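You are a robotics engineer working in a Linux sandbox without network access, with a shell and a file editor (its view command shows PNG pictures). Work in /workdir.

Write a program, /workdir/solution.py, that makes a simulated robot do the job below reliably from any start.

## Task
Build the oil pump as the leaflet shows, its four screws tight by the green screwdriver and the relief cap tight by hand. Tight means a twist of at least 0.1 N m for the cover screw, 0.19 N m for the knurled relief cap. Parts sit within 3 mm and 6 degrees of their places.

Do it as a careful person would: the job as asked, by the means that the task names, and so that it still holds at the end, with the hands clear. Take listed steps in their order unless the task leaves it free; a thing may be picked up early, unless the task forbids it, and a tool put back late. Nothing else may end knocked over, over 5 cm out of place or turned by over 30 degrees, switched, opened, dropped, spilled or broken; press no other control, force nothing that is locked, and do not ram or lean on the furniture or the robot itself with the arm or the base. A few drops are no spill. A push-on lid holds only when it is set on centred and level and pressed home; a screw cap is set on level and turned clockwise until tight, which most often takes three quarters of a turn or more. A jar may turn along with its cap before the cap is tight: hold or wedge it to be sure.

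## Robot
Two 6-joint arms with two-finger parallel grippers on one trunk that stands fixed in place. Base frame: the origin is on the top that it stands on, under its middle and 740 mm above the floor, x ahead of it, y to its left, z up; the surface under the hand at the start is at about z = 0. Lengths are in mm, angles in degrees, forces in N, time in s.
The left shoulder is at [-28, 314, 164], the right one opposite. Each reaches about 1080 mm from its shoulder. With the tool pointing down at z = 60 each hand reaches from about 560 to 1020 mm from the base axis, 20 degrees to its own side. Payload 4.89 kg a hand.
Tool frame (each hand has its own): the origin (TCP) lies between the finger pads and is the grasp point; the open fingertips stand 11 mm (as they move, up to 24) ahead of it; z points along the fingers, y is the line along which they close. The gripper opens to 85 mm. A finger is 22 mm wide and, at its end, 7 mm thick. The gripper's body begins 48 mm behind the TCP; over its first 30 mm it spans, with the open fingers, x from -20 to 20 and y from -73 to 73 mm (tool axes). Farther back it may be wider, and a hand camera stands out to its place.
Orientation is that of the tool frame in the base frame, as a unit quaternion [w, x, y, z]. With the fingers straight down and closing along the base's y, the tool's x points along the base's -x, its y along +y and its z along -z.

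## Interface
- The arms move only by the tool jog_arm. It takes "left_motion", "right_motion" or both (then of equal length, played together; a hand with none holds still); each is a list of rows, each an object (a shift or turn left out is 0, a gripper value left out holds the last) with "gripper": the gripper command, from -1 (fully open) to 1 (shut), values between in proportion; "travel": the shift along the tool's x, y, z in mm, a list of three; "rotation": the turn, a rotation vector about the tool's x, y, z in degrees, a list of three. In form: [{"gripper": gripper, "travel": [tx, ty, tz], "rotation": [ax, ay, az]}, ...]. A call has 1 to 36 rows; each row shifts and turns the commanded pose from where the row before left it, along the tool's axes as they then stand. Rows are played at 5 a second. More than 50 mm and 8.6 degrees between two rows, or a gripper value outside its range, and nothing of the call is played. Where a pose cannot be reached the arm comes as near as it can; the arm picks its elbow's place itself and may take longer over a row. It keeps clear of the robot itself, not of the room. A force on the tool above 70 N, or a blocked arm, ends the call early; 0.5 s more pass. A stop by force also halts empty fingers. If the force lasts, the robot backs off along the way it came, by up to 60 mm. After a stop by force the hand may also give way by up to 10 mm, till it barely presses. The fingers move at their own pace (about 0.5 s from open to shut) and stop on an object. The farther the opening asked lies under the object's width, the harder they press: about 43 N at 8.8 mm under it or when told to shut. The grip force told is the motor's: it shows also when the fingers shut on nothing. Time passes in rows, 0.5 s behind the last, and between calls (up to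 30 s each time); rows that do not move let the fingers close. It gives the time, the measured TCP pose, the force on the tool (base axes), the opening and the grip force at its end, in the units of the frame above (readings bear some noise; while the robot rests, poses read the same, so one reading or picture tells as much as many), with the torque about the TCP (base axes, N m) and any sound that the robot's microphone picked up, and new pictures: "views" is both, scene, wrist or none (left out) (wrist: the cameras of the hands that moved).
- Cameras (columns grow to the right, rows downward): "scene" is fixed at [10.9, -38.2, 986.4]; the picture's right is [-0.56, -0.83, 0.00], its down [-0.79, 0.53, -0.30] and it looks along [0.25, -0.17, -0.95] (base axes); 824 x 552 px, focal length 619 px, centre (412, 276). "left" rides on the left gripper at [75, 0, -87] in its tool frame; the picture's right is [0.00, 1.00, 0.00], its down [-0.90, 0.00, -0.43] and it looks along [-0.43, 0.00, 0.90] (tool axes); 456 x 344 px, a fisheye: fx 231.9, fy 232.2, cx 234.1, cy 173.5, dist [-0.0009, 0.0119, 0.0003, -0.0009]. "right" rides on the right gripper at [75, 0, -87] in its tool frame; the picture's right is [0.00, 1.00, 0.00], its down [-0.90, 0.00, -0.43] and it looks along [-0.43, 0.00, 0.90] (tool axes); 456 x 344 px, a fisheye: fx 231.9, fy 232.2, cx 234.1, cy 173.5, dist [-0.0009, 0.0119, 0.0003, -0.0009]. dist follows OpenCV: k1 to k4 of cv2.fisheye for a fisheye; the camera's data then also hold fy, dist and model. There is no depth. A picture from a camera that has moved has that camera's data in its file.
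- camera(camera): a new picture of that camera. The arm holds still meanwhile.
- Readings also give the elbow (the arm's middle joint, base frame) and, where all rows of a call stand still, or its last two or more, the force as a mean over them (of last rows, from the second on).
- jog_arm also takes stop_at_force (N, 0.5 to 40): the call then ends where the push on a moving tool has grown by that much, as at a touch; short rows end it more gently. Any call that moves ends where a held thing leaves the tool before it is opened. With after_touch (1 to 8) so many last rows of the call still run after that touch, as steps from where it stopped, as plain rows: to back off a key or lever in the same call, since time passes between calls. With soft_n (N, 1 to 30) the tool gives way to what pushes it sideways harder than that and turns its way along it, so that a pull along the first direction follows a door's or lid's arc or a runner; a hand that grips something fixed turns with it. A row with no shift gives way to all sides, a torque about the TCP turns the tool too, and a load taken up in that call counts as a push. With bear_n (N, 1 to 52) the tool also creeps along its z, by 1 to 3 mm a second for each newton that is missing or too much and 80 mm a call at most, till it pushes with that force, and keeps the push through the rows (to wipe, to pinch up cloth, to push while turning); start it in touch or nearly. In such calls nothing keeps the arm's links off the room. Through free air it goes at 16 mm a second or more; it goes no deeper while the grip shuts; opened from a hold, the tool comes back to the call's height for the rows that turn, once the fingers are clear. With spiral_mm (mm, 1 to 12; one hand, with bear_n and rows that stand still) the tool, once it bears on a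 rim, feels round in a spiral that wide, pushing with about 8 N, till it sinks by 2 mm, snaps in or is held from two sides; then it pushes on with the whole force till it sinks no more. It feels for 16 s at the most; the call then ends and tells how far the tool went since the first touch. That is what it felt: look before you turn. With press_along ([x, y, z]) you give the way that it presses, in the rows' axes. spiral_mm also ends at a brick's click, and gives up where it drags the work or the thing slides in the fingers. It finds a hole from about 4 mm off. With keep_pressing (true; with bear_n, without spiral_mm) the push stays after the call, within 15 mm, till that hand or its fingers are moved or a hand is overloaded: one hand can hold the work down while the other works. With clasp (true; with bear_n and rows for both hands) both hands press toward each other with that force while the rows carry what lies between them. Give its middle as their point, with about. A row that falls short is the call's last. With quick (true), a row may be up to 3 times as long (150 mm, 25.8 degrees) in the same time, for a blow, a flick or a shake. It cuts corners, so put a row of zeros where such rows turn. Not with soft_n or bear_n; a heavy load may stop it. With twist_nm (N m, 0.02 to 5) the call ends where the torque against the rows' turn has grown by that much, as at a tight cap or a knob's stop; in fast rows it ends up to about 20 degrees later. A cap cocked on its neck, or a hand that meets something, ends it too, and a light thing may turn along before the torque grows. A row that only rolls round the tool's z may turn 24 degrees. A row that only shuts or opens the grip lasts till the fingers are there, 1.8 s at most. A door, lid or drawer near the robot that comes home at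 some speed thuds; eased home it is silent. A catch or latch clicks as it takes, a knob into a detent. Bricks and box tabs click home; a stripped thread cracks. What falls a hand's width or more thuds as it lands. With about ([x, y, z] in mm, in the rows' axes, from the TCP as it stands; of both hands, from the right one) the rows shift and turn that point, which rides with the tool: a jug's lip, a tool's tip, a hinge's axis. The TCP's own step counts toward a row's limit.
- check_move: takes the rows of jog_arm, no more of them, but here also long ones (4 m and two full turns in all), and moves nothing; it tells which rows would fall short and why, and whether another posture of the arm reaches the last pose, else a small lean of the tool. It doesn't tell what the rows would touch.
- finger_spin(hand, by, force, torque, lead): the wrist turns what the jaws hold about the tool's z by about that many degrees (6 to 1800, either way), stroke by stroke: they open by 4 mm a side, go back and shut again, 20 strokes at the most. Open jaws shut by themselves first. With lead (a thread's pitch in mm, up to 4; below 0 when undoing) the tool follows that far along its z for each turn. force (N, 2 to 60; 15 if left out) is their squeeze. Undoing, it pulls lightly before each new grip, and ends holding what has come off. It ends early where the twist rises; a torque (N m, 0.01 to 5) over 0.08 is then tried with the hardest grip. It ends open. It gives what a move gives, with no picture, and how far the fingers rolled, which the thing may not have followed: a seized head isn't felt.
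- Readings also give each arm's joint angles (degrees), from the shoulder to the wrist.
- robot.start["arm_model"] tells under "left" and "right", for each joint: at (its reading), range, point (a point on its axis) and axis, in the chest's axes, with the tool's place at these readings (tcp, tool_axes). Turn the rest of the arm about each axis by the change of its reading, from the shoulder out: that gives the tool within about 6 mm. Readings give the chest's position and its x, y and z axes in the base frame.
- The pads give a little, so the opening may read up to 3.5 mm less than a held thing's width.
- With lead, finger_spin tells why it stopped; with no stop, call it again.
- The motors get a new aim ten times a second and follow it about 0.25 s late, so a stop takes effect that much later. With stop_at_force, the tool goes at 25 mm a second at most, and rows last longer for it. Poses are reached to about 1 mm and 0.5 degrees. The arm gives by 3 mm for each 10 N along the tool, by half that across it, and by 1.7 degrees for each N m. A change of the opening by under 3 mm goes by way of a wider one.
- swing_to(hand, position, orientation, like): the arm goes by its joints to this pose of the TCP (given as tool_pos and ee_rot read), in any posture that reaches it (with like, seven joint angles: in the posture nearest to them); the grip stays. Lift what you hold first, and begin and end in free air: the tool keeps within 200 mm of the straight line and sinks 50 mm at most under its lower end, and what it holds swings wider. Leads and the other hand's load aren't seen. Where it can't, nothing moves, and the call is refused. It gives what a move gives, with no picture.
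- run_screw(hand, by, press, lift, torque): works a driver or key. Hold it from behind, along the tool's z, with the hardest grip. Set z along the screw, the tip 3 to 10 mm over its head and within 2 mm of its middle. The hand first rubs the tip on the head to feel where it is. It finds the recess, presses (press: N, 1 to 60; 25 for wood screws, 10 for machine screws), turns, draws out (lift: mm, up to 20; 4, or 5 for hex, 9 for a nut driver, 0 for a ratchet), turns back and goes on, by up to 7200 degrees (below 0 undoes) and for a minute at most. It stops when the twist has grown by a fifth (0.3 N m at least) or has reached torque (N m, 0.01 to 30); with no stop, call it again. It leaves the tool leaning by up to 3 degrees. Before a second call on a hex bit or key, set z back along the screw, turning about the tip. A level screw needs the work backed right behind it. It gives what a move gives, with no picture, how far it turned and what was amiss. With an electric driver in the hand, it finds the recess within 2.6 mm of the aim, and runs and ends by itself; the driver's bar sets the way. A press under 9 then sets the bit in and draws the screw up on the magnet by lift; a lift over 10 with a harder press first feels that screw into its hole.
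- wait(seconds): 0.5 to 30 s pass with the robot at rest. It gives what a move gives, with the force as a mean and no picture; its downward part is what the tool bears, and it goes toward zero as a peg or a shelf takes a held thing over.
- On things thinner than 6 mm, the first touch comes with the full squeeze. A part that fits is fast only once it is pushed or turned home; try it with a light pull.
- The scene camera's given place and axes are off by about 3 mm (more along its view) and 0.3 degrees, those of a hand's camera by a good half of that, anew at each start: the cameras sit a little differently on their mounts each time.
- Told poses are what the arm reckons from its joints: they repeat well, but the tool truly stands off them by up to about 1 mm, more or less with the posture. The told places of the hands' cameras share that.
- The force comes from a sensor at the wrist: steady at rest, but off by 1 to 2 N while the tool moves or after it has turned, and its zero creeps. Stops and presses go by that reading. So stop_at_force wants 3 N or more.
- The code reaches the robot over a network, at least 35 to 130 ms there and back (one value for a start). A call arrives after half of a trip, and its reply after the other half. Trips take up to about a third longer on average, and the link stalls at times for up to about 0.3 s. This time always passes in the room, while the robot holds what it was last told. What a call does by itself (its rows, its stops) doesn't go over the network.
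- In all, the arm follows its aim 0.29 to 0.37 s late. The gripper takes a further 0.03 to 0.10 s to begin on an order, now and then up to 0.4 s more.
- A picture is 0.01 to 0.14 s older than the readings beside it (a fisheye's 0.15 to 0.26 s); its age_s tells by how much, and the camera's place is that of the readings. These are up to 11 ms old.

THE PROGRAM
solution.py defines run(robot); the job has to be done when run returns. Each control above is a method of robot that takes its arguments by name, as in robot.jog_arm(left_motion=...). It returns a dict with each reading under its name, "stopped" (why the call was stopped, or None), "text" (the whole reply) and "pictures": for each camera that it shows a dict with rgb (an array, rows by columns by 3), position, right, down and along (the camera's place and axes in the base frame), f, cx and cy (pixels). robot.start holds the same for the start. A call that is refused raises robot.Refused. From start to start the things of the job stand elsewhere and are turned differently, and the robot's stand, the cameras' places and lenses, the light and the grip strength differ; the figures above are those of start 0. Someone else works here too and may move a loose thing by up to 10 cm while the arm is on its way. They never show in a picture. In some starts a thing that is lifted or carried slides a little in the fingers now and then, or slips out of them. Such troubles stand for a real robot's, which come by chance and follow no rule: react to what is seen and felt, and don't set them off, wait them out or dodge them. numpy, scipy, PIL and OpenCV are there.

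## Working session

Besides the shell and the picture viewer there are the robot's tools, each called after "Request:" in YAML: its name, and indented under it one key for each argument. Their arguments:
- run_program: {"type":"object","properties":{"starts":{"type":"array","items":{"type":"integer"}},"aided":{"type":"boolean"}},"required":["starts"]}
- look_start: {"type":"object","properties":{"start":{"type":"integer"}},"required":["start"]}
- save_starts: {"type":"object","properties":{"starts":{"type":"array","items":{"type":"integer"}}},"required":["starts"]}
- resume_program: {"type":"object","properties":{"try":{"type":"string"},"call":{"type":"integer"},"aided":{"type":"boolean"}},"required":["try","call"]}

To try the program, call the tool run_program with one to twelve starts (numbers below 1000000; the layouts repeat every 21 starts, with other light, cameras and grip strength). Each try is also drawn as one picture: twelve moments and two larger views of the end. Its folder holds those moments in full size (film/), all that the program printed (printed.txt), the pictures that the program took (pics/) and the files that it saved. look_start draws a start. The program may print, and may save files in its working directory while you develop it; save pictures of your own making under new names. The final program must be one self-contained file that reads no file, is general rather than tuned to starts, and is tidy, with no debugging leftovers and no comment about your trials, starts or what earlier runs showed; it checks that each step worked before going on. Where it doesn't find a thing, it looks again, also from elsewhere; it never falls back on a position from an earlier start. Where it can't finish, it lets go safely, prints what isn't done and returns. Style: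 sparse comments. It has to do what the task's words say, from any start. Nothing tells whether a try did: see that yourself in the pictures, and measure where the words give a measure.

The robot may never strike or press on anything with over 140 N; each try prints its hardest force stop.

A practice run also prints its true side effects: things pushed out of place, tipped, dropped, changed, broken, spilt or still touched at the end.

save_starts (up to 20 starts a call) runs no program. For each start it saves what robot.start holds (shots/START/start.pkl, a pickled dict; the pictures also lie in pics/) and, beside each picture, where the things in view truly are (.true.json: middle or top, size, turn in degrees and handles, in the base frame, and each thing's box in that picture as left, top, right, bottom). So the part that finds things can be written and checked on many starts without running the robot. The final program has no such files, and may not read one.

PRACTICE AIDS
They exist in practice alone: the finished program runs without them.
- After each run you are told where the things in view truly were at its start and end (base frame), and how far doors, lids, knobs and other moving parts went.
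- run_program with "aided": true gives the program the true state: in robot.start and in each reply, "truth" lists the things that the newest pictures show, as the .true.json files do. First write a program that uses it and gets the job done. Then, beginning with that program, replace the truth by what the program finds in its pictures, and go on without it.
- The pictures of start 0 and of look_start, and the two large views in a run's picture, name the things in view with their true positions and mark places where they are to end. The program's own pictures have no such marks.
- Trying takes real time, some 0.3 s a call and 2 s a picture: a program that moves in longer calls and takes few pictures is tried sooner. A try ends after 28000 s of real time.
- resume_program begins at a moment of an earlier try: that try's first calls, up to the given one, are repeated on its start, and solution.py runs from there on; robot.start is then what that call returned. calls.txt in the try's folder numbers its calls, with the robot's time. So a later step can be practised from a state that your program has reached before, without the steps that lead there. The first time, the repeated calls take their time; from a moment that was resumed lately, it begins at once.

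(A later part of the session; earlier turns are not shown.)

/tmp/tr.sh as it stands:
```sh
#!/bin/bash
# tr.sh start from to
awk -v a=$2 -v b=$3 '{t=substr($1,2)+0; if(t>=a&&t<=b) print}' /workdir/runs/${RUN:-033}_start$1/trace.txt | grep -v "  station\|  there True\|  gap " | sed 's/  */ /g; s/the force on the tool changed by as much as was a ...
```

```bash
cd /workdir; /tmp/tr.sh 2 480 800 200; echo; /tmp/tr.sh 2 2100 2280 150; echo; /tmp/tr.sh 18 340 545 200;
```

```text
[535 p75 c286] survey [ 300 -487 -0] extra {} missing {} real 940
[535 p75 c286] !! setback: the dowel is not in its seat
[535 p75 c286] TAKE spring [ -53 -315 13] tilt 0 right cost 4 w13/22 pitch 0 to [ 90. -220. 0] 0
[592 p77 c300] hover spring gap 12 true-belief [ 0 0 -0] tilt 0
[596 p77 c302] DROP spring [ 90. -220. 100] gap 0
[596 p77 c302] sink [ 90. -220. 100] 
[596 p77 c302] !! setback: the load has slipped out
[618 p81 c315] searched [ 90. -220. 113] 130 [('driver', [131, -204, 12], 86, 0.61), ('screw', [20, -211, 24], 0, 0.63), ('screw', [20, -249, 24], 0, 0.55), ('spring', [80, -233, 6], 90, 0.63)]
[618 p81 c315] DRAG dowel [ -78 -387 4. ] tilt 89
[618 p81 c315] DRAGGED dowel False
[785 p110 c407] survey [ 300 -487 -0] extra {} missing {} real 1460
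[785 p110 c407] !! setback: the dowel cannot be reached
[785 p110 c407] DRAG dowel [ 34 -387 4. ] tilt 89
[785 p110 c407] DRAGGED dowel False

[2113 p245 c1099] bear (11,) {'spiral_mm': 6} [ -2 -86 64] the right tool went since the first touch: [-1, 4, -2]
[2115 p245 c1100] sink [ -1 -85 63] row 5: touch
[2116 p245 c1101] bear (11,) {} [ -0 -86 62] 
[2133 p245 c1102] bear (11,) {'spiral_mm': 3} [ 0 -87 61. ] the right tool went since the first touch: [0, -1, -1]
[2150 p245 c1103] bear (11,) {'spiral_mm': 6} [ 4. -83 59] the right tool went since the first touch: [3, 4, -1]
[2150 p245 c1103] !! setback: the cap does not go in
[2155 p246 c1108] hover cap gap 28 true-belief [-1. -0 10] tilt 179
[2163 p246 c1110] sink [110 -40 -5. ] 
[2181 p249 c1124] searched [110 -40 13] 45 [('cap', [108, -40, 19], 0, 0.56)]
[2181 p249 c1124] TAKE cap [108 -39 19] tilt 0 right cost 0 w32/48 pitch 0 to [ 0. -92. 44] 0
[2199 p251 c1137] hover cap gap 29 true-belief [ 0 -0 0] tilt 180
[2202 p251 c1138] sink [ 0 -92 69] row 8: touch
[2203 p251 c1139] bear (11,) {} [ 0 -92 69] 
[2220 p251 c1140] bear (11,) {'spiral_mm': 3} [ -1. -93 66] the right tool went since the first touch: [-0, -0, -3]
[2237 p251 c1141] bear (11,) {'spiral_mm': 6} [ 0 -89. 60] the right tool went since the first touch: [2, 4, -5]
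[2238 p251 c1142] sink [ 1 -89. 60] row 4: touch
[2240 p251 c1143] bear (11,) {} [ 1 -89 60] 
[2257 p251 c1144] bear (11,) {'spiral_mm': 3} [ 2 -88 60] the right tool went since the first touch: [1, 0, -0]
[2274 p251 c1145] bear (11,) {'spiral_mm': 6} [ 1 -94. 60] the right tool went since the first touch: [-2, -5, 0]
[2274 p251 c1145] !! setback: the cap does not go in

[341 p43 c171] hover dowel gap 8 true-belief [ 0 -0 0] tilt 0
[346 p43 c174] DROP dowel [ -0 -45. 95] gap 0
[346 p43 c174] sink [ -0 -45. 95] 
[357 p43 c181] proud dowel -5
[384 p48 c197] searched [ -0. -45. 31] 130 [('screw', [20, -173, 24], 0, 0.55), ('cap', [118, -63, 19], 0, 0.82), ('bush', [64, 77, 10], 0, 0.78), ('dowel', [-30, -67, 13], 84, 0.35)]
[384 p48 c197] !! setback: the dowel is not in its seat
[384 p48 c197] DRAG dowel [-29 -66 13] tilt 84
[425 p48 c204] sink tool [-30 -69 42] row 9: touch
[466 p51 c221] searched [-39 -84. 13] 62 [('dowel', [-35, -73, 11], 90, 0.47)]
[466 p51 c221] DRAGGED dowel True
[466 p51 c221] !! setback: the dowel cannot be reached
[472 p51 c223] DRAG dowel [-35 -73 11. ] tilt 90
[502 p51 c231] sink tool [-36 -74 42] row 9: touch
[540 p54 c248] searched [-50 -86 11. ] 62 [('dowel', [-37, -73, 13], 90, 0.39)]
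[540 p54 c248] DRAGGED dowel True
[540 p54 c248] !! setback: the dowel cannot be reached
[545 p54 c250] DRAG dowel [-36 -72 13] tilt 90
```

```bash
cd /workdir; /tmp/tr.sh 9 458 1000 220 | grep -v "sink\|bear"; echo; /tmp/tr.sh 50 700 1075 220| grep -v "sink\|bear"; echo;  /tmp/tr.sh 0 2540 3010 160 | grep -v "sink\|bear"; echo; /tmp/tr.sh 19 1050 1200 200; /tmp/tr.sh 19 3300 3755 160 | grep -v "sink\|bear"
```

```text
[458 p48 c240] proud housing 0
[458 p48 c240] DONE housing
[458 p48 c240] TAKE drive [-191. 71 34] tilt 0 left cost 0 w12/28 pitch 0 to [ 0. 16. 17] 0
[484 p50 c255] hover drive gap 11 true-belief [0 0 0] tilt 1
[489 p50 c258] DROP drive [-0 16 95] gap 0
[501 p50 c266] proud drive 7
[536 p56 c286] searched [-0. 16. 58] 130 [('cap', [86, 41, 20], 0, 0.74), ('bush', [-93, 74, 11], 0, 0.76), ('idler', [-105, -59, 26], 0, 0.49)]
[780 p89 c397] survey [ 300 -187 -0] extra {} missing {'drive': 1} real 1322
[780 p89 c397] !! setback: the drive is not in its seat
[823 p92 c406] searched [-21 -8 42] 130 [('cap', [85, 41, 20], 0, 0.76), ('bush', [-94, 74, 11], 0, 0.67), ('idler', [-105, -60, 26], 0, 0.52), ('screw', [-94, -121, 21], 0, 0.58)]

[776 p89 c384] survey [ 299 -587 0. ] extra {'piston': 2} missing {'drive': 1, 'idler': 1} real 1478
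[776 p89 c384] !! setback: the drive is not in its seat
[826 p93 c396] searched [20 11 57. ] 130 [('drive', [104, 45, 16], 107, 0.92), ('idler', [54, -73, 25], 0, 0.39), ('spring', [-64, -20, 13], 0, 0.46), ('cover', [113, 43, 6], 0, 0.69)]
[826 p93 c396] TAKE drive [104 45 16. ] tilt 107 right cost 17 w37/46 pitch 48 to [130. 200. -0.] 0
[850 p94 c402] there False true-belief [-105 -20 40. ] tilt 45
[878 p97 c419] searched [104 45 16. ] 45 [('cover', [114, 44, 6], 0, 0.78)]
[901 p102 c434] searched [104 45 16. ] 130 [('cover', [113, 44, 6], 0, 0.72), ('cap', [157, -49, 19], 0, 0.66), ('idler', [54, -73, 25], 0, 0.45)]
[1070 p130 c520] survey [ 299 -587 0. ] extra {} missing {'drive': 1} real 2113
[1070 p130 c520] !! setback: the fingers did not shut on the drive

[2553 p283 c1274] hover screw gap 10 true-belief [-0 -1 -0] tilt 3
[2559 p283 c1277] DROP screw [-20 43 66] gap 0
[2571 p283 c1286] proud screw -4
[2594 p288 c1302] searched [-20. 43. 43.] 130 [('screw', [-19, 25, 62], 85, 0.73)]
[2594 p288 c1302] !! setback: the screw is not in its seat
[2594 p288 c1302] TAKE screw [ 1 -340 20] tilt 0 right cost 4 w11/27 pitch 24 to [-20. 43. 33.] 0
[2636 p290 c1315] hover screw gap 10 true-belief [0 0 0] tilt 1
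[2669 p290 c1322] !! setback: the screw does not go in
[2682 p291 c1328] hover screw gap 10 true-belief [ 3 -2. 3] tilt 19
[2713 p294 c1344] searched [-129 39 17] 45 [('screw', [-137, 43, 5], 86, 0.68)]
[2713 p294 c1344] TAKE screw [-137 42 4] tilt 86 left cost 14 w11/27 pitch 68 to [-190. 0. 0] 0
[2774 p296 c1363] hover screw gap 10 true-belief [-0 -0 -1] tilt 3
[2808 p299 c1379] searched [-189 -0. 21] 45 [('screw', [-191, 0, 21], 0, 0.85)]
[2808 p299 c1379] TAKE screw [-191. 0 20] tilt 0 left cost 1 w11/27 pitch 0 to [-20. 43. 28.] 0
[2847 p301 c1393] hover screw gap 10 true-belief [-0 -1 -0] tilt 1
[3007 p301 c1418] !! setback: the screw does not go in

[1117 p106 c567] survey [ 299 -187 -0] extra {} missing {'bush': 1} real 1912
[1173 p112 c585] searched [-52 193. 82] 130 []
[3439 p397 c1752] survey [ 299 -187 -0] extra {} missing {'bush': 1, 'piston': 1} real 5189
[3439 p397 c1752] DONE piston
[3439 p397 c1752] TAKE spring [-137 -71 13] tilt 0 left cost 3 w13/29 pitch 0 to [ 0. -92. 44.] 0
[3499 p399 c1766] hover spring gap 12 true-belief [ 0 -0 0] tilt 0
[3505 p399 c1769] DROP spring [ -0. -92. 70] gap 0
[3518 p399 c1778] proud spring -4
[3549 p404 c1794] searched [ -0. -92. 52] 130 [('cap', [86, -50, 19], 0, 0.78)]
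[3751 p435 c1896] survey [ 299 -187 -0] extra {} missing {'bush': 1, 'spring': 1} real 5476
[3751 p435 c1896] !! setback: the spring is not in its seat
```

```bash
cd /workdir && wc -l src/*.py && cat src/10_geom.py src/20_shapes.py src/30_arm.py
```

```text
    84 src/10_geom.py
   114 src/20_shapes.py
   101 src/30_arm.py
   284 src/40_robot.py
   153 src/45_grasp.py
   119 src/50_view.py
   115 src/52_edges.py
   430 src/53_find.py
    80 src/55_look.py
   349 src/60_handle.py
   176 src/65_fit.py
   225 src/70_driver.py
    67 src/75_run.py
  2297 total
"""Builds the gear oil pump of the leaflet with two arms, guided by the hand cameras and by touch."""
import collections
import copy
import functools
import itertools

import cv2
import numpy as np
from scipy import ndimage
from scipy.spatial.distance import cdist
from scipy.spatial.transform import Rotation

X, Y, Z = np.eye(3)
HANDS = ("right", "left")
OTHER = {"right": "left", "left": "right"}


class Setback(Exception):
    """A step did not work out; it may be tried again."""


# ---------------------------------------------------------------- poses

def pose(p=(0, 0, 0), R=np.eye(3)):
    T = np.eye(4)
    T[:3, :3], T[:3, 3] = R, p
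    return T


def shift(x=0.0, y=0.0, z=0.0):
    return pose((x, y, z))


def turn(axis, degrees=1.0):
    return pose(R=Rotation.from_rotvec(np.asarray(axis, float) * degrees, degrees=True).as_matrix())


def inv(T):
    return np.linalg.inv(T)


def carry(T, points):
    return np.asarray(points, float) @ T[:3, :3].T + T[:3, 3]


def rotvec(R):
    return Rotation.from_matrix(R[:3, :3]).as_rotvec(degrees=True)


def norm(v):
    return np.linalg.norm(v, axis=-1)


def unit(v):
    return v / np.maximum(norm(v), 1e-9)[..., None]


def dot(a, b):
    return (a * b).sum(-1)


def angle(a, b):
    return np.degrees(np.arccos(np.clip(dot(unit(a), unit(b)), -1, 1)))


def heading(v):
    return np.degrees(np.arctan2(v[1], v[0]))


def wrap(degrees, period=360.0):
    return (degrees + period / 2) % period - period / 2


def between(A, B, t):
    return pose(A[:3, 3] + t * (B[:3, 3] - A[:3, 3]), (A @ turn(rotvec(inv(A) @ B), t))[:3, :3])


def aligned(axis, p=(0, 0, 0)):
    """The pose at p whose z lies along axis, by the least turn."""
    about = np.cross(Z, axis)
    return pose(p) @ turn(unit(about) if norm(about) > 1e-6 else X, angle(Z, axis))


DOWN = turn(Y, 180)


# ---------------------------------------------------------------- shapes

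def rod(radius, z0, z1, x=0.0, y=0.0):
    return [x, y, (z0 + z1) / 2, radius, radius, (z1 - z0) / 2, radius]


def slab(half_x, half_y, z0, z1, x=0.0, y=0.0, corner=4.0):
    return [x, y, (z0 + z1) / 2, half_x, half_y, (z1 - z0) / 2, corner]


# Each part stands on its origin, the way up that it is built in.
SHAPES = {
    "dowel": [rod(4, 0, 41)],
    "housing": [slab(29, 54, 0, 18)],
    "drive": [rod(6, 0, 11), rod(19, 11, 28), rod(6, 28, 67)],
    "idler": [rod(6, 0, 11), rod(19, 11, 28), rod(6, 28, 51)],
    "cover": [slab(29, 54, 0, 12)],
    "bush": [rod(9, 0, 11), rod(12.7, 11, 20)],
    "screw": [rod(3, 0, 36), rod(5.5, 36, 40)],
    "piston": [rod(7, 0, 22)],
    "spring": [rod(6.5, 0, 26)],
    "cap": [rod(16, 0, 38)],
    "driver": [rod(3, 0, 13), rod(3, 13, 102), rod(12.5, 102, 127), rod(16, 127, 186), rod(14, 186, 204)],
    "base": [slab(29, 54, 7, 28), slab(45.5, 99, 0, 7, -6, -23), slab(7.7, 14, 7, 20, y=-66, corner=0),
             rod(15, 7, 39, y=-92), rod(11, 39, 52, y=-92), slab(7.5, 5, 14, 25, -22, -92, 0)]
            + [rod(6, 7, 10, x, y) for x in (-42, 30.5) for y in (-112.7, 66.3)],
    "gear rack": [slab(60, 66, 0, 16, -10, 180)],
    "pin rack": [slab(55, 75, 0, 12, -10, -230)] + [rod(6.5, 12, 22, 20, -173 - 38 * i) for i in range(4)],
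    "neighbour": [slab(72, 38.5, 0, 16, 5, 390), rod(28, 16, 100, 37, 390), rod(15, 16, 62, -38, 390),
                  slab(70, 62, 0, 40, 5, 525), rod(40, 40, 132, 15, 525), slab(130, 300, 0, 90, 20, 900)],
    "leaflet": [slab(80, 211, 0, 298, 79, corner=0)],
    "trunk": [rod(52, 0, 90), slab(80, 28, 85, 112, -8)],
    "pole": [rod(17, 0, 850), rod(100, 700, 900, 80)],
}

SCREW_SEATS = [(20, 43), (-20, -43), (-20, 43), (20, -43)]


def bores(z, gear, dowel, screw):
    return ([rod(gear, z, z, y=y) for y in (-16, 16)] + [rod(dowel, z, z, y=y) for y in (-45, 45)]
            + [rod(screw, z, z, x, y) for x, y in SCREW_SEATS])


HOLES = {
    "base": bores(28, 6, 3.9, 2.8) + [rod(7.6, 52, 52, y=-92)],
    "housing": bores(18, 19.8, 4.3, 3.4), "cover": bores(12, 9.1, 4.1, 3.1), "bush": [rod(6.4, 20, 20)],
    "gear rack": [rod(r, 16, 16, x, y) for r, x in ((9.8, -42), (6.8, 22)) for y in (144, 216)],
    "pin rack": [rod(r, 12, 12, -40, -173 - 38 * i) for i, r in enumerate((4.7, 4.7, 7.7, 7.2))],
}


class Thing:
    def __init__(self, kind, T, solids=None):
        self.kind, self.T = kind, T
        self.solids = np.array(solids or SHAPES[kind], float)
        self.low = (self.solids[:, :3] - self.solids[:, 3:6]).min(0)
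        self.high = (self.solids[:, :3] + self.solids[:, 3:6]).max(0)
        self.length = self.high[2]
        self.radius = norm(self.high - self.low) / 2
        self.volume = 7 * self.solids[:, 3:6].prod(1).sum()
        self.built = self.askew = False

    @property
    def middle(self):
        return carry(self.T, (self.low + self.high) / 2)

    @property
    def axis(self):
        return self.T[:3, 2]

    def distance(self, points):
        """Signed distance of points from the surface."""
        local = (points - self.T[:3, 3]) @ self.T[:3, :3]
        s = self.solids
        d = np.abs(local[..., None, :] - s[:, :3]) - s[:, 3:6]
        dx, dy = d[..., 0] + s[:, 6], d[..., 1] + s[:, 6]
        flat = np.hypot(np.maximum(dx, 0), np.maximum(dy, 0)) + np.minimum(np.maximum(dx, dy), 0) - s[:, 6]
        up = d[..., 2]
        return (np.hypot(np.maximum(flat, 0), np.maximum(up, 0)) + np.minimum(np.maximum(flat, up), 0)).min(-1)

    def skin(self, step=8.0):
        """Points on the side walls, in the thing's own frame."""
        rings = []
        for s in self.solids:
            outline = rim(s, step)[0]
            for z in np.linspace(-s[5], s[5], int(2 * s[5] / step) + 2):
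                rings.append(outline + (s[2] + z) * Z)
        return np.vstack(rings)


def rim(solid, step):
    """Points and outward normals round a solid's cross-section, at height 0."""
    x, y, _, hx, hy, _, r = solid
    points, normals = [], []
    corners = np.array([[1, 1, 0], [-1, 1, 0], [-1, -1, 0], [1, -1, 0]]) * [hx - r, hy - r, 0]
    for i in range(4):
        n = max(int(r * np.pi / 2 / step + 0.5), 1 if hx > r else 3)
        for a in (i + (np.arange(n) + 0.5) / n) * np.pi / 2:
            normals.append([np.cos(a), np.sin(a), 0])
            points.append(corners[i] + r * np.array(normals[-1]))
        side = corners[(i + 1) % 4] - corners[i]
        n = int(norm(side) / step + 0.5)
        for t in (np.arange(n) + 0.5) / max(n, 1):
            normals.append(np.cross(unit(side), Z))
            points.append(corners[i] + t * side + r * normals[-1])
    return np.array(points) + [x, y, 0], np.array(normals)


def ends(solid, step=4.0, grow=0.0):
    """The lower and the upper rim of a solid."""
    solid = np.add(solid, [0, 0, 0, grow, grow, 0, max(grow, -solid[6])])
    return np.array([rim(solid, step)[0] + (solid[2] + side * solid[5]) * Z for side in (-1, 1)])


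# ---------------------------------------------------------------- arms

MIRROR = {"right": np.array([1.0, 1, 1]), "left": np.array([1.0, -1, 1])}
SHOULDER = np.array([60.0, -420, 163.9])
UPPER, FORE, SIDE, WRIST, TOOL = 425.0, 392.0, 134.0, 100.0, 242.0
JOINT_LOW = np.array([-165.0, -92, 12, -62, 15, -171])
JOINT_HIGH = np.array([165.0, 108, 155.5, 269, 165, 171])
CAMERA = np.array([75.0, 0, -87])
GAZE = unit(np.array([-0.43, 0, 0.903]))


def links(hand, q):
    """Tool poses, and the links as capsules (start, end, radius), for rows of joint angles."""
    q = np.radians(np.atleast_2d(q))
    ahead = np.stack([np.cos(q[:, 0]), np.sin(q[:, 0]), 0 * q[:, 0]], -1)
    side = np.cross(Z, ahead)
    lift, bend, pitch, swing, roll = (q[:, i, None] for i in range(1, 6))
    upper = np.sin(lift) * ahead + np.cos(lift) * Z
    fore = np.sin(lift + bend) * ahead + np.cos(lift + bend) * Z
    out = np.cos(lift + bend - pitch) * ahead - np.sin(lift + bend - pitch) * Z
    z = np.sin(swing) * np.cross(side, out) + np.cos(swing) * side
    x = -out * np.cos(roll) - np.cross(z, out) * np.sin(roll)
    S = SHOULDER + 0 * ahead
    E = S + UPPER * upper
    V = E + FORE * fore
    W = V + SIDE * side + WRIST * out
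    m = MIRROR[hand]
    capsules = [(S - 164 * Z, S - 100 * Z, 76), (S - 100 * Z, S + 20 * Z, 60),
                (S + 38 * side, S + 158 * side, 60), (S + 138 * side, E + 138 * side, 50),
                (E + 27 * side, E + 147 * side, 58), (E + 7 * side, V + 7 * side, 40),
                (V - 13 * side, V + 127 * side, 41), (W - 110 * out, W + 10 * out, 41),
                (W - 20 * z, W + 90 * z, 40)]
    T = np.tile(np.eye(4), (len(q), 1, 1))
    T[:, :3] = np.stack([x * m, np.cross(z * m, x * m), z * m, (W + TOOL * z) * m], -1)
    return T, [(a * m, b * m, r) for a, b, r in capsules]


def joints(hand, T):
    """Joint angles for tool poses; NaN where out of reach."""
    T = np.reshape(T, (-1, 4, 4))
    x, z, p = (T[:, :3, i] * MIRROR[hand] for i in (0, 2, 3))
    W = p - TOOL * z - SHOULDER
    radius = np.hypot(W[:, 0], W[:, 1])
    with np.errstate(invalid="ignore"):
        pan = np.arctan2(W[:, 1], W[:, 0]) - np.arcsin(SIDE / np.where(radius > 150, radius, np.nan))
        ahead = np.stack([np.cos(pan), np.sin(pan), 0 * pan], -1)
        side = np.cross(Z, ahead)
        out = unit(np.cross(z, side))
        u, v = dot(W - WRIST * out, ahead), (W - WRIST * out)[:, 2]
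        bend = np.arccos((u * u + v * v - UPPER ** 2 - FORE ** 2) / (2 * UPPER * FORE))
        lift = np.arctan2(u, v) - np.arctan2(FORE * np.sin(bend), UPPER + FORE * np.cos(bend))
        pitch = lift + bend - np.arctan2(-out[:, 2], dot(out, ahead))
        roll = np.arctan2(-dot(x, np.cross(z, out)), -dot(x, out))
        q = np.degrees(np.stack([pan, lift, bend, pitch, np.arccos(dot(z, side)), roll], -1))
        middle = (JOINT_LOW + JOINT_HIGH) / 2
        q = wrap(q - middle) + middle
        q[~((q >= JOINT_LOW) & (q <= JOINT_HIGH)).all(1)] = np.nan
    return q


def fingertip(gap):
    """How far the fingertips stand ahead of the TCP."""
    return np.sqrt(57.15 ** 2 - (gap / 2 - 5.4) ** 2) - 32.5


def gripper_balls(gap):
    """The gripper as rows of x, y, z, radius and wanted margin, in the tool frame."""
    tip, y = fingertip(gap), gap / 2
    finger = [(x, y + 3.7, tip - z, 3.7, 0) for x in (-7.3, 0, 7.3) for z in (3.7, 10, 17.5, 25, 33)]
    finger += [(x, y + t, tip - 0.5, 0.3, 0) for x in (-10.3, 10.3) for t in (0.5, 7)]
    finger += [(x, y + 9.5, tip - z, 4, 0) for x in (-4, 4) for z in (11, 18, 25, 33)]
    knuckle = np.array([58 + gap * 0.1, -66 - gap * 0.27])
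    heel, inner = np.array([y + 26, tip - 50]), np.array([y + 8, tip - 45])
    for x in (-9, 9):
        finger += [(x, *p, 8, 1) for p in np.linspace(heel, knuckle, 5)]
        finger += [(x, *(heel + inner) / 2, 8, 1)]
        finger += [(x * 1.3, *p, 8, 1) for p in np.linspace(inner, (13, -81), 5)[:4]]
    body = [(0, s, -68, 21, 2) for s in (-14, 14)] + [(0, s, -86, 22, 2) for s in (-24, 24)]
    body += [(0, 0, z, 40, 3) for z in (-118, -140)]
    body += [(-40, s, z, 16, 3) for s in (-10, 10) for z in (-93, -110, -127)]
    body += [(83, 0, -100, 26, 3), (52, 0, -117, 14, 3)]
    finger = np.array(finger)
    return np.vstack([finger, finger * [1, -1, 1, 1, 1], body])


def link_balls(capsules):
    counts = (0, 0, 3, 9, 3, 11, 4, 4, 4)
    centres = [a + t * (b - a) for (a, b, _), n in zip(capsules, counts) for t in np.linspace(0, 1, n)]
    radii = [r for (_, _, r), n in zip(capsules, counts) for _ in range(n)]
    return np.stack(centres, 1), np.array(radii, float)


def capsule_distance(points, capsules):
    nearest = np.inf
    for a, b, r in capsules:
        a, ab = a[:, None], (b - a)[:, None]
        t = np.clip(dot(points - a, ab) / dot(ab, ab), 0, 1)
        nearest = np.minimum(nearest, norm(points - a - t[..., None] * ab) - r)
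    return nearest
```

```bash
cd /workdir && cat src/40_robot.py src/45_grasp.py
```

```text
# ---------------------------------------------------------------- moving

STAGE_WALL, STAGE_BACK = -391.0, 425.0
CRUISE = 72.0
SWEEP = np.array([1, 1, 1, 0.55, 0.55, 0.35])
POLE = Thing("pole", shift(-5, 8, 110) @ turn(Y, -13.7))
PARKS = {
    "left": [(-10, -15, 105, 90, 90, 0), (-50, -15, 105, 90, 90, 0), (-10, -25, 75, 50, 90, 0)],
    "right": [(pan, lift, bend, lift + bend, 90, 0) for lift, bend in ((-22, 95), (-20, 55), (0, 35))
              for pan in range(-150, 151, 15)],
}


def height(T, balls):
    """How high the lowest of the balls stands, for each tool pose."""
    return (T[..., 2, :3] @ balls[:, :3].T - balls[:, 3]).min(-1) + T[..., 2, 3]


class Rig:
    """The robot in its room: what stands where, and collision-free motion."""

    def __init__(self, robot):
        self.robot = robot
        self.read(robot.start)
        self.aim = {h: self.tool(h) for h in HANDS}
        self.opening = dict.fromkeys(HANDS, 85.0)
        self.load = dict.fromkeys(HANDS)
        self.things = [Thing("trunk", pose()), POLE]
        self.station = None
        self.flops, self.lost = [], {}
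        self.driver_home = None
        self.meeting, self.missed_meetings = 0, collections.Counter()
        self.balked = {h: [] for h in HANDS}
        self.mount = {h: pose() for h in HANDS}
        self.random = np.random.default_rng(0)

    def read(self, reply):
        self.now = reply
        return reply

    def work(self, hand, reply):
        """Takes in the reply to a call in which the hand has moved by itself."""
        self.read(reply)
        self.aim[hand] = self.tool(hand)
        if self.load[hand] is None:
            self.opening[hand] = self.gap(hand)
        return reply

    def tool(self, hand):
        w, x, y, z = self.now[hand + "_ee_rot"]
        return pose(self.now[hand + "_tool_pos"], Rotation.from_quat([x, y, z, w]).as_matrix())

    def q(self, hand):
        return np.delete(np.array(self.now[hand + "_joint angles"], float), 2)

    def gap(self, hand):
        return self.now[hand + "_finger_gap"]

    def force(self, hand):
        return np.array(self.now[hand + "_wrist_force"], float)

    def torque(self, hand):
        return np.array(self.now[hand + "_ft_torque"], float)

    def hand_balls(self, hand, gap=None, load=True):
        """The gripper and its load; load is a (thing, pose in the tool) pair, or True for the present one."""
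        balls = gripper_balls(self.gap(hand) if gap is None else gap)
        load = self.load[hand] if load is True else load
        if load:
            skin = carry(load[1], load[0].skin(10))
            balls = np.vstack([balls, np.c_[skin, np.zeros((len(skin), 2))]])
        return balls

    def room_distance(self, points, skip=(), reach=110.0):
        p = carry(inv(self.station), points)
        d = np.minimum(p[..., 2], np.minimum(p[..., 1] - STAGE_WALL, STAGE_BACK - p[..., 0]))
        held = [load[0] for load in self.load.values() if load]
        for thing in self.things:
            if thing not in skip and thing not in held:
                local = carry(inv(thing.T), points)
                near = ((local > thing.low - reach) & (local < thing.high + reach)).all(-1)
                d[near] = np.minimum(d[near], thing.distance(points[near]))
        return d

    def clearance(self, hand, q, balls, skip=(), other="now"):
        """Spare room (mm) per posture. other: the other arm's joints, "now", or None for its foot alone."""
        q = np.atleast_2d(q)
        spare = np.full(len(q), -99.0)
        valid = np.flatnonzero(np.isfinite(q).all(1))
        for part in np.array_split(valid, len(valid) // 300 + 1) if len(valid) else ():
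            T, capsules = links(hand, q[part])
            grip = balls[:, :3] @ T[:, :3, :3].transpose(0, 2, 1) + T[:, None, :3, 3]
            arm, radii = link_balls(capsules)
            worst = [(self.room_distance(grip, skip, 65) - balls[:, 3] - balls[:, 4]).min(1),
                     (self.room_distance(arm, skip, 100) - radii - 12).min(1),
                     (arm[:, :15, 1] - self.station[1, 3] - STAGE_WALL - radii[:15] - 36).min(1),
                     (capsule_distance(grip, capsules[:4] + capsules[5:6]) - balls[:, 3] - 9 - 6.5 * balls[:, 4]).min(1),
                     (capsule_distance(grip, capsules[1:3]) - balls[:, 3] - 26).min(1),
                     (capsule_distance(arm[:, -12:], capsules[:4]) - radii[-12:] - 9).min(1),
                     POLE.distance(capsules[5][0]) - 100,
                     3 * (norm((T[:, :3, 3] - TOOL * T[:, :3, 2] - SHOULDER * MIRROR[hand])[:, :2]) - 146)]
            points = np.concatenate([grip, arm], 1)
            sizes = np.r_[balls[:, 3], radii]
            berth = sizes + np.r_[20 + 6 * balls[:, 4], 39 + 0 * radii]
            mate = OTHER[hand]
            mate_T, mate_links = links(mate, self.q(mate) if other is None or isinstance(other, str) else other)
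            worst.append((capsule_distance(points, mate_links[:2 if other is None else None]) - berth).min(1))
            if other is not None:
                held = self.hand_balls(mate)
                spots, reach = carry(mate_T[0], held[:, :3]), np.where(held[:, 3] > 0, held[:, 3] + 30, 12)
                near = norm(points - mate_T[0, :3, 3]) < 280
                d = np.full(near.shape, 150.0)
                d[near] = (cdist(points[near], spots) - reach).min(1)
                worst.append((d - sizes).min(1))
            worst += [(norm(q[part] - bad) - 7) * 3 for bad in self.balked[hand]]
            spare[part] = np.min(worst, 0)
        return spare

    def route(self, hand, goal, tries, margin):
        """Joint-space waypoints to goal, found by growing a tree from either end, or None."""
        start, balls = self.q(hand), self.hand_balls(hand)
        ends = links(hand, [start, goal])[0]
        ends_spare, ends_height = self.clearance(hand, [start, goal], balls), height(ends, balls)

        def advance(a, b):
            q = np.linspace(a, b, int(np.abs((b - a) * SWEEP).max() / 1.2) + 2)
            T = links(hand, q)[0]
            away = norm(T[:, None, :3, 3] - ends[:, :3, 3])
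            free = height(T, balls) >= np.minimum(CRUISE, (ends_height - 3 + 0.2 * away).min(1))
            need = np.minimum(margin, (np.minimum(ends_spare, margin) - 1.5 + 0.06 * away).min(1))
            for part in np.array_split(np.arange(len(q)), len(q) // 16 + 1):
                free[part] &= self.clearance(hand, q[part], balls) >= need[part]
                if not free[part].all():
                    return q[max(free.argmin() - 3, 0)]
            return b

        def grow(tree, q):
            node = min(tree, key=lambda way: norm((way[-1] - q) * SWEEP))
            end = advance(node[-1], q)
            if end is q or norm(end - node[-1]) > 3:
                node = node + [end]
                tree.append(node)
            return node

        if advance(start, goal) is goal:
            return [start, goal]
        trees = [[[start]], [[goal]]]
        for attempt in range(tries):
            side = attempt % 2
            stray = self.random.uniform(0.1, min(0.3 + attempt / 40, 2)) * self.random.normal(0, [30, 14, 18, 15, 14, 40])
            stray[3] += stray[1] + stray[2]
            mix = np.clip(self.random.uniform(-0.4, 1.4, 3), 0, 1)[[0, 1, 1, 1, 2, 2]]
            q = np.clip(start + mix * (goal - start) + stray, JOINT_LOW, JOINT_HIGH)
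            if attempt < 14:
                q = joints(hand, shift(z=60 * (attempt // 2 + 1)) @ ends[side])[0]
            if np.isfinite(q).all():
                half = grow(trees[side], q)
                rest = grow(trees[1 - side], half[-1])
                if rest[-1] is half[-1]:
                    path = (half + rest[-2::-1])[::1 - 2 * side]
                    for i in itertools.takewhile(lambda i: i < len(path) - 2, itertools.count()):
                        far = (k for k in range(len(path) - 1, i + 1, -1) if advance(path[i], path[k]) is path[k])
                        del path[i + 1:next(far, i + 1)]
                    return path
        return None

    def play(self, hand, poses, opening=None, **options):
        """Runs through tool poses, a row each."""
        if opening is not None:
            self.opening[hand] = float(np.clip(opening, 0, 85))
        rows, at = [], self.aim[hand]
        for T in poses:
            start, whole = at, inv(at) @ T
            n = int(max(norm(whole[:3, 3]) / 48, norm(rotvec(whole)) / 8.3)) + 1
            for to in (between(start, T, (i + 1) / n) for i in range(n)):
                step, at = inv(at) @ to, to
                rows.append({"gripper": 1 - self.opening[hand] / 42.5,
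                             "travel": step[:3, 3].tolist(), "rotation": rotvec(step).tolist()})
        for i in range(0, len(rows), 36):
            reply = self.read(self.robot.jog_arm(**{hand + "_motion": rows[i:i + 36]}, **options))
            if reply["stopped"]:
                break
        now = self.tool(hand)
        if reply["stopped"]:
            at = now
        elif "bear_n" in options:
            at = now @ pose(np.array(options.get("press_along", Z)) * 0.3 * options["bear_n"])
        else:
            miss = inv(at) @ now
            at = between(at, now, 1.0 if norm(miss[:3, 3]) > 3 or norm(rotvec(miss)) > 2 else 0.25)
        self.aim[hand] = at
        return reply

    def line(self, hand, T, step=40.0, **options):
        A = self.aim[hand]
        n = int(max(norm(T[:3, 3] - A[:3, 3]) / step, norm(rotvec(inv(A) @ T)) / 7)) + 1
        return self.play(hand, [between(A, T, (i + 1) / n) for i in range(n)], **options)

    def run_to(self, hand, poses, **options):
        reply = self.play(hand, poses, **options)
        if reply["stopped"]:
            raise Setback("stopped on the way: " + reply["stopped"])

    def glide(self, hand, T, step=20.0, **options):
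        """A straight move that has to arrive."""
        reply = self.line(hand, T, step, **options)
        if reply["stopped"] or not self.reached(hand, T, 4):
            raise Setback("a straight move ended early: " + (reply["stopped"] or "out of reach"))

    def reached(self, hand, T, slack):
        miss = inv(self.tool(hand)) @ T
        return norm(miss[:3, 3]) < slack and norm(rotvec(miss)) < slack / 2

    def set_opening(self, hand, opening):
        return self.play(hand, [self.aim[hand]] * 2, opening)

    def follow(self, hand, path):
        for a, b in zip(path, path[1:]):
            T = links(hand, np.linspace(a, b, 101))[0]
            turns = Rotation.from_matrix(T[:-1, :3, :3].transpose(0, 2, 1) @ T[1:, :3, :3]).magnitude()
            effort = np.maximum(norm(np.diff(T[:, :3, 3], axis=0)) / 36, np.degrees(turns) / 7.2)
            total = np.r_[0, np.cumsum(effort)]
            marks = np.interp(np.linspace(0, total[-1], int(total[-1]) + 2)[1:], total, np.linspace(0, 1, 101))
            self.run_to(hand, links(hand, a + marks[:, None] * (b - a))[0])
            if not self.reached(hand, T[-1], 8):
                self.shun(hand, b)
                return False
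        return True

    def shun(self, hand, goal):
        """Remembers where the arm would not go on toward these joint angles."""
        left = np.nan_to_num(goal - self.q(hand))
        self.balked[hand].append(self.q(hand) + min(norm(left) + 3, 9) * unit(left))

    def park_for(self, hand, postures, balls, skip=()):
        """Postures of the other arm that leave room for these postures of hand, the nearest first."""
        mate = OTHER[hand]
        parks = np.array(PARKS[mate], float)
        parks = parks[self.clearance(mate, parks, self.hand_balls(mate), other=None) > 15]
        parks = [self.q(mate)] + sorted(parks, key=lambda q: norm((q - self.q(mate))[:3]))
        alone, tight = self.clearance(hand, postures, balls, skip, None), []
        for park in parks:
            spare = self.clearance(hand, postures, balls, skip, park) + 0.5
            if (spare >= np.minimum(alone, 20)).all():
                yield park
            elif (spare >= np.minimum(alone, 0)).all():
                tight.append((spare.sum(), park))
        yield from (park for _, park in sorted(tight, key=lambda t: -t[0]))

    def way_for(self, hand, poses, skip=(), opening=20):
        """Whether the other arm can make room for these tool poses."""
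        return next(self.park_for(hand, joints(hand, np.array(poses)), gripper_balls(opening), skip), None) is not None

    def travel(self, hand, goal, tries):
        for _ in range(4):
            path = self.clearance(hand, goal, self.hand_balls(hand))[0] > -6 and (
                self.route(hand, goal, tries // 3, 14) or self.route(hand, goal, tries, 6))
            if not path:
                break
            if self.follow(hand, path):
                return True
        return False

    def go(self, hand, T, then=(), skip=()):
        """Moves through free air to T; the other arm makes way for it and for the poses that follow."""
        postures = joints(hand, np.array([T, *then]))
        if not np.isfinite(postures).all():
            raise Setback("out of reach")
        mate = OTHER[hand]
        for park in itertools.islice(self.park_for(hand, postures, self.hand_balls(hand), skip), 5):
            if norm(park - self.q(mate)) > 1 and not self.travel(mate, park, 120):
                self.park(hand)
                if not self.travel(mate, park, 300):
                    continue
            if self.travel(hand, postures[0], 250):
                return
        raise Setback("no free way")

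    def park(self, hand):
        parks = np.array(PARKS[hand], float)
        parks = parks[self.clearance(hand, parks, self.hand_balls(hand)) > 15]
        return any(self.travel(hand, q, 150) for q in sorted(parks, key=lambda q: norm((q - self.q(hand))[:3]))[:3])


# ---------------------------------------------------------------- grasps

PLATES, GEARS = ("housing", "cover"), ("drive", "idler")
# Where a part can be held: width, height of upright fingertips, highest middle of a leaning grip, and cost.
HOLDS = {
    "dowel": [(8, 22, 33, 0)], "bush": [(25, 13.5, 16, 0)], "screw": [(11, 32, 38, 0), (6, 14, 20, 6)],
    "drive": [(12, 46, 58, 0), (12, 36, 44, 3), (37, 14, 20, 7)], "idler": [(12, 35, 43, 0), (37, 14, 20, 7)],
    "piston": [(14, 12, 17, 0), (14, 6, 11, 5)], "spring": [(13, 14, 20, 0), (13, 6, 13, 5)],
    "cap": [(32, 16, 30, 0), (32, 27, 32, 2)], "housing": [(58, 4, 13, 0), (58, 10, 15, 1)],
    "cover": [(58, 3, 9, 0), (58, 7, 10, 2)],
    "driver": [(33, 145, 156, 0), (25, 103, 114, 2), (6, 71, 82, 5), (6, 29, 40, 8)],
}
# The same from the foot's end.
HEADSTANDS = {"bush": [(18, 11, 16, 9)], "screw": [(6, 14, 24, 9)], "cap": [(32, 16, 30, 9)],
              "drive": [(37, 42, 48, 9)], "idler": [(37, 26, 32, 9)], "driver": [(33, 40, 50, 0)]}
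REVERSIBLE = ("dowel", "piston", "spring", *PLATES)
Move = collections.namedtuple("Move", "cost part hand width opening grip hold goal")


def grip_pose(width, anchor, pitch, across=0.0, bite=6.0):
    """The tool on a part's axis at anchor, leaning by pitch; the axis crosses the pads bite behind their tips."""
    return shift(z=anchor) @ turn(Y, pitch) @ DOWN @ shift(x=across, z=bite - fingertip(width))


@functools.cache
def grips(kind):
    """Groups of (cost, width, tool poses in the part's frame), the surest first."""
    groups, over = [], shift(z=Thing(kind, pose()).length) @ DOWN
    for hold in HOLDS[kind] + HEADSTANDS.get(kind, []):
        width, tips, highest, cost = hold
        first = len(groups)
        for lean in (0, 12, 24, 36) + (() if kind in PLATES else (48, 60, 69, 77, 88)):
            s, c = np.sin(np.radians(lean)), np.cos(np.radians(lean))
            anchor, pitches = min(tips + 6 * c + 11 * s, max(highest, tips + 6 * c ** 4)), {lean, -lean}
            if kind in PLATES:
                for off in (0, 14, 28, 40):
                    poses = [shift(y=y) @ turn(Z, 90) @ grip_pose(width, anchor, p) for p in pitches for y in {off, -off}]
                    groups.append((cost + lean / 12 + off / 20 + (off / 28) ** 2, width, poses))
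                if kind == "housing":
                    poses = [shift(x, y) @ turn(Z, 90) @ grip_pose(12, anchor, p)
                             for p in pitches for x in (-23, 23) for y in (-16, 16)]
                    groups.append((cost + lean / 12 + 8, 12, poses))
            else:
                groups.append((cost + lean / 12, width, [grip_pose(width, anchor, p) for p in pitches]))
                # With a corner or the edge of the pads, so that the fingers stay clear of the table.
                for across in [8 * c ** 0.5] * (lean > 20) + [0, -6] * (lean > 40):
                    poses = [grip_pose(width, anchor, p, np.sign(p) * across, 2.5) for p in pitches]
                    groups.append((cost + lean / 12 + 1.5 + abs(across) / 20, width, poses))
        if hold not in HOLDS[kind]:
            groups[first:] = [(c, w, over @ np.array(poses)) for c, w, poses in groups[first:]]

    def fits(G, width):
        balls = gripper_balls(width + 3)
        return (Thing(kind, pose()).distance(carry(G, balls[:, :3])) > balls[:, 3]).all() or width == 12 and kind in PLATES

    groups = [(cost, width, np.array([G for G in poses if fits(G, width)])) for cost, width, poses in groups]
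    return sorted((group for group in groups if len(group[2])), key=lambda group: group[0])


def spins(kind, step=15):
    return np.array([turn(Z, a) for a in range(0, 360, 180 if kind in PLATES else step)])


def raised(T, balls, level=CRUISE + 6):
    """Tool poses lifted straight up until the hand is clear of the loose parts."""
    T = np.array(T)
    T[..., 2, 3] += np.maximum(level - height(T, balls), 10)
    return T


def spare_room(rig, hand, checks, skip=()):
    """The least clearance per candidate over checks of (tool poses, balls)."""
    spare = np.full(len(checks[0][0]), 99.0)
    for poses, balls in checks:
        alive = np.flatnonzero(spare > 0)
        if len(alive):
            q = joints(hand, poses[alive])
            travel = np.nan_to_num(np.minimum(q - JOINT_LOW, JOINT_HIGH - q) * [1, 1, 3, 1, 1, 0.5]).min(1) - 2
            q[(travel < 0) | (height(poses[alive], balls) < 0)] = np.nan
            spare[alive] = np.min([spare[alive], travel, rig.clearance(hand, q, balls, skip, None)], 0)
    return spare


def access(rig, hand, poses, width, opening, part, rise=70):
    """Clearance for coming to poses with open fingers and for lifting there with shut ones."""
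    shut, wide = gripper_balls(width), gripper_balls(opening)
    back = poses @ shift(z=-35)
    checks = [(poses, wide), (poses, shut), (poses @ shift(z=-15), wide), (back, wide), (raised(back, wide), wide),
              (shift(z=25) @ poses, shut), (shift(z=rise) @ poses, shut)]
    return spare_room(rig, hand, checks, [part])


def mistrust(rig, hand, picks):
    """Extra cost for grasps that resemble ones that have failed."""
    cost = np.zeros(len(picks))
    for side, T in rig.flops:
        near = norm(picks[:, :3, 3] - T[:3, 3]) < 45
        alike = np.exp(-np.square(picks[:, :3, :3] - T[:3, :3]).sum((1, 2)))
        cost += near * (1 + (side == hand) * (1 + 6 * alike))
    return cost


def from_above(tools, level):
    """Which tool poses point down; level asks that the fingers close horizontally."""
    return np.flatnonzero((tools[:, 2, 2] < -0.2) & ((np.abs(tools[:, 2, 1]) < 0.14) | (not level)))


def thin(part, width):
    """Whether the fingertips have to feel for the surface that the part lies on."""
    return width < 12 and angle(part.axis, Z) > 60


def plan_move(rig, part, goals, limit=99.0, step=15):
    """The surest single grasp that takes the part to one of goals, given as (cost, pose), or None."""
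    best, turns, holds = None, spins(part.kind), spins(part.kind, step)
    if part.kind in REVERSIBLE:
        holds = np.vstack([holds, shift(z=part.length) @ DOWN @ holds])
    targets = np.vstack([T @ turns for _, T in goals])
    tolls = np.repeat([toll for toll, _ in goals], len(turns))
    ease = SWEEP / 400
    for cost, width, group in grips(part.kind):
        if cost > limit or best and cost >= best.cost:
            break
        for hand, grip in itertools.product(HANDS, group):
            usable = from_above(part.T @ holds @ grip, not upright(part) and part.kind not in PLATES)
            fitting = from_above(targets @ grip, True)
            picks, puts = part.T @ holds[usable] @ grip, targets[fitting] @ grip
            for spare, penalty in ((16, 0), (9, 1), (6, 3)) if len(picks) and len(puts) else ():
                take = access(rig, hand, shift(z=1.5 * thin(part, width)) @ picks, width, width + spare, part, CRUISE + 6)
                if take.max() > (2.5 if spare == 16 else 0.8):
                    break
            else:
                continue
            put = access(rig, hand, shift(z=1.5 * thin(part, width)) @ puts, width, width + 7, part)
            if put.max() > 0.3:
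                q = joints(hand, picks)
                first = 3 / (1 + np.abs(take)) + norm((q - rig.q(hand)) * ease) + mistrust(rig, hand, picks)
                first = np.where(take > 0.8, first, 999)
                way = norm((joints(hand, puts) - q[first.argmin()]) * ease)
                second = np.where(put > 0.3, 2 / (1 + np.abs(put)) + way + tolls[fitting], 999)
                total = cost + penalty + first.min() + second.min() + 0.3 * (hand == "left")
                ends = picks[first.argmin()], puts[second.argmin()]
                if (best is None or total < best.cost) and all(
                        rig.way_for(hand, [T, shift(z=70) @ T], [part], width + spare) for T in ends):
                    hold, goal = holds[usable[first.argmin()]], targets[fitting[second.argmin()]]
                    best = Move(total, part, hand, width, width + spare, grip, hold, goal)
    return best


def cheapest(moves):
    return min(filter(None, moves), key=lambda move: move.cost, default=None)
```

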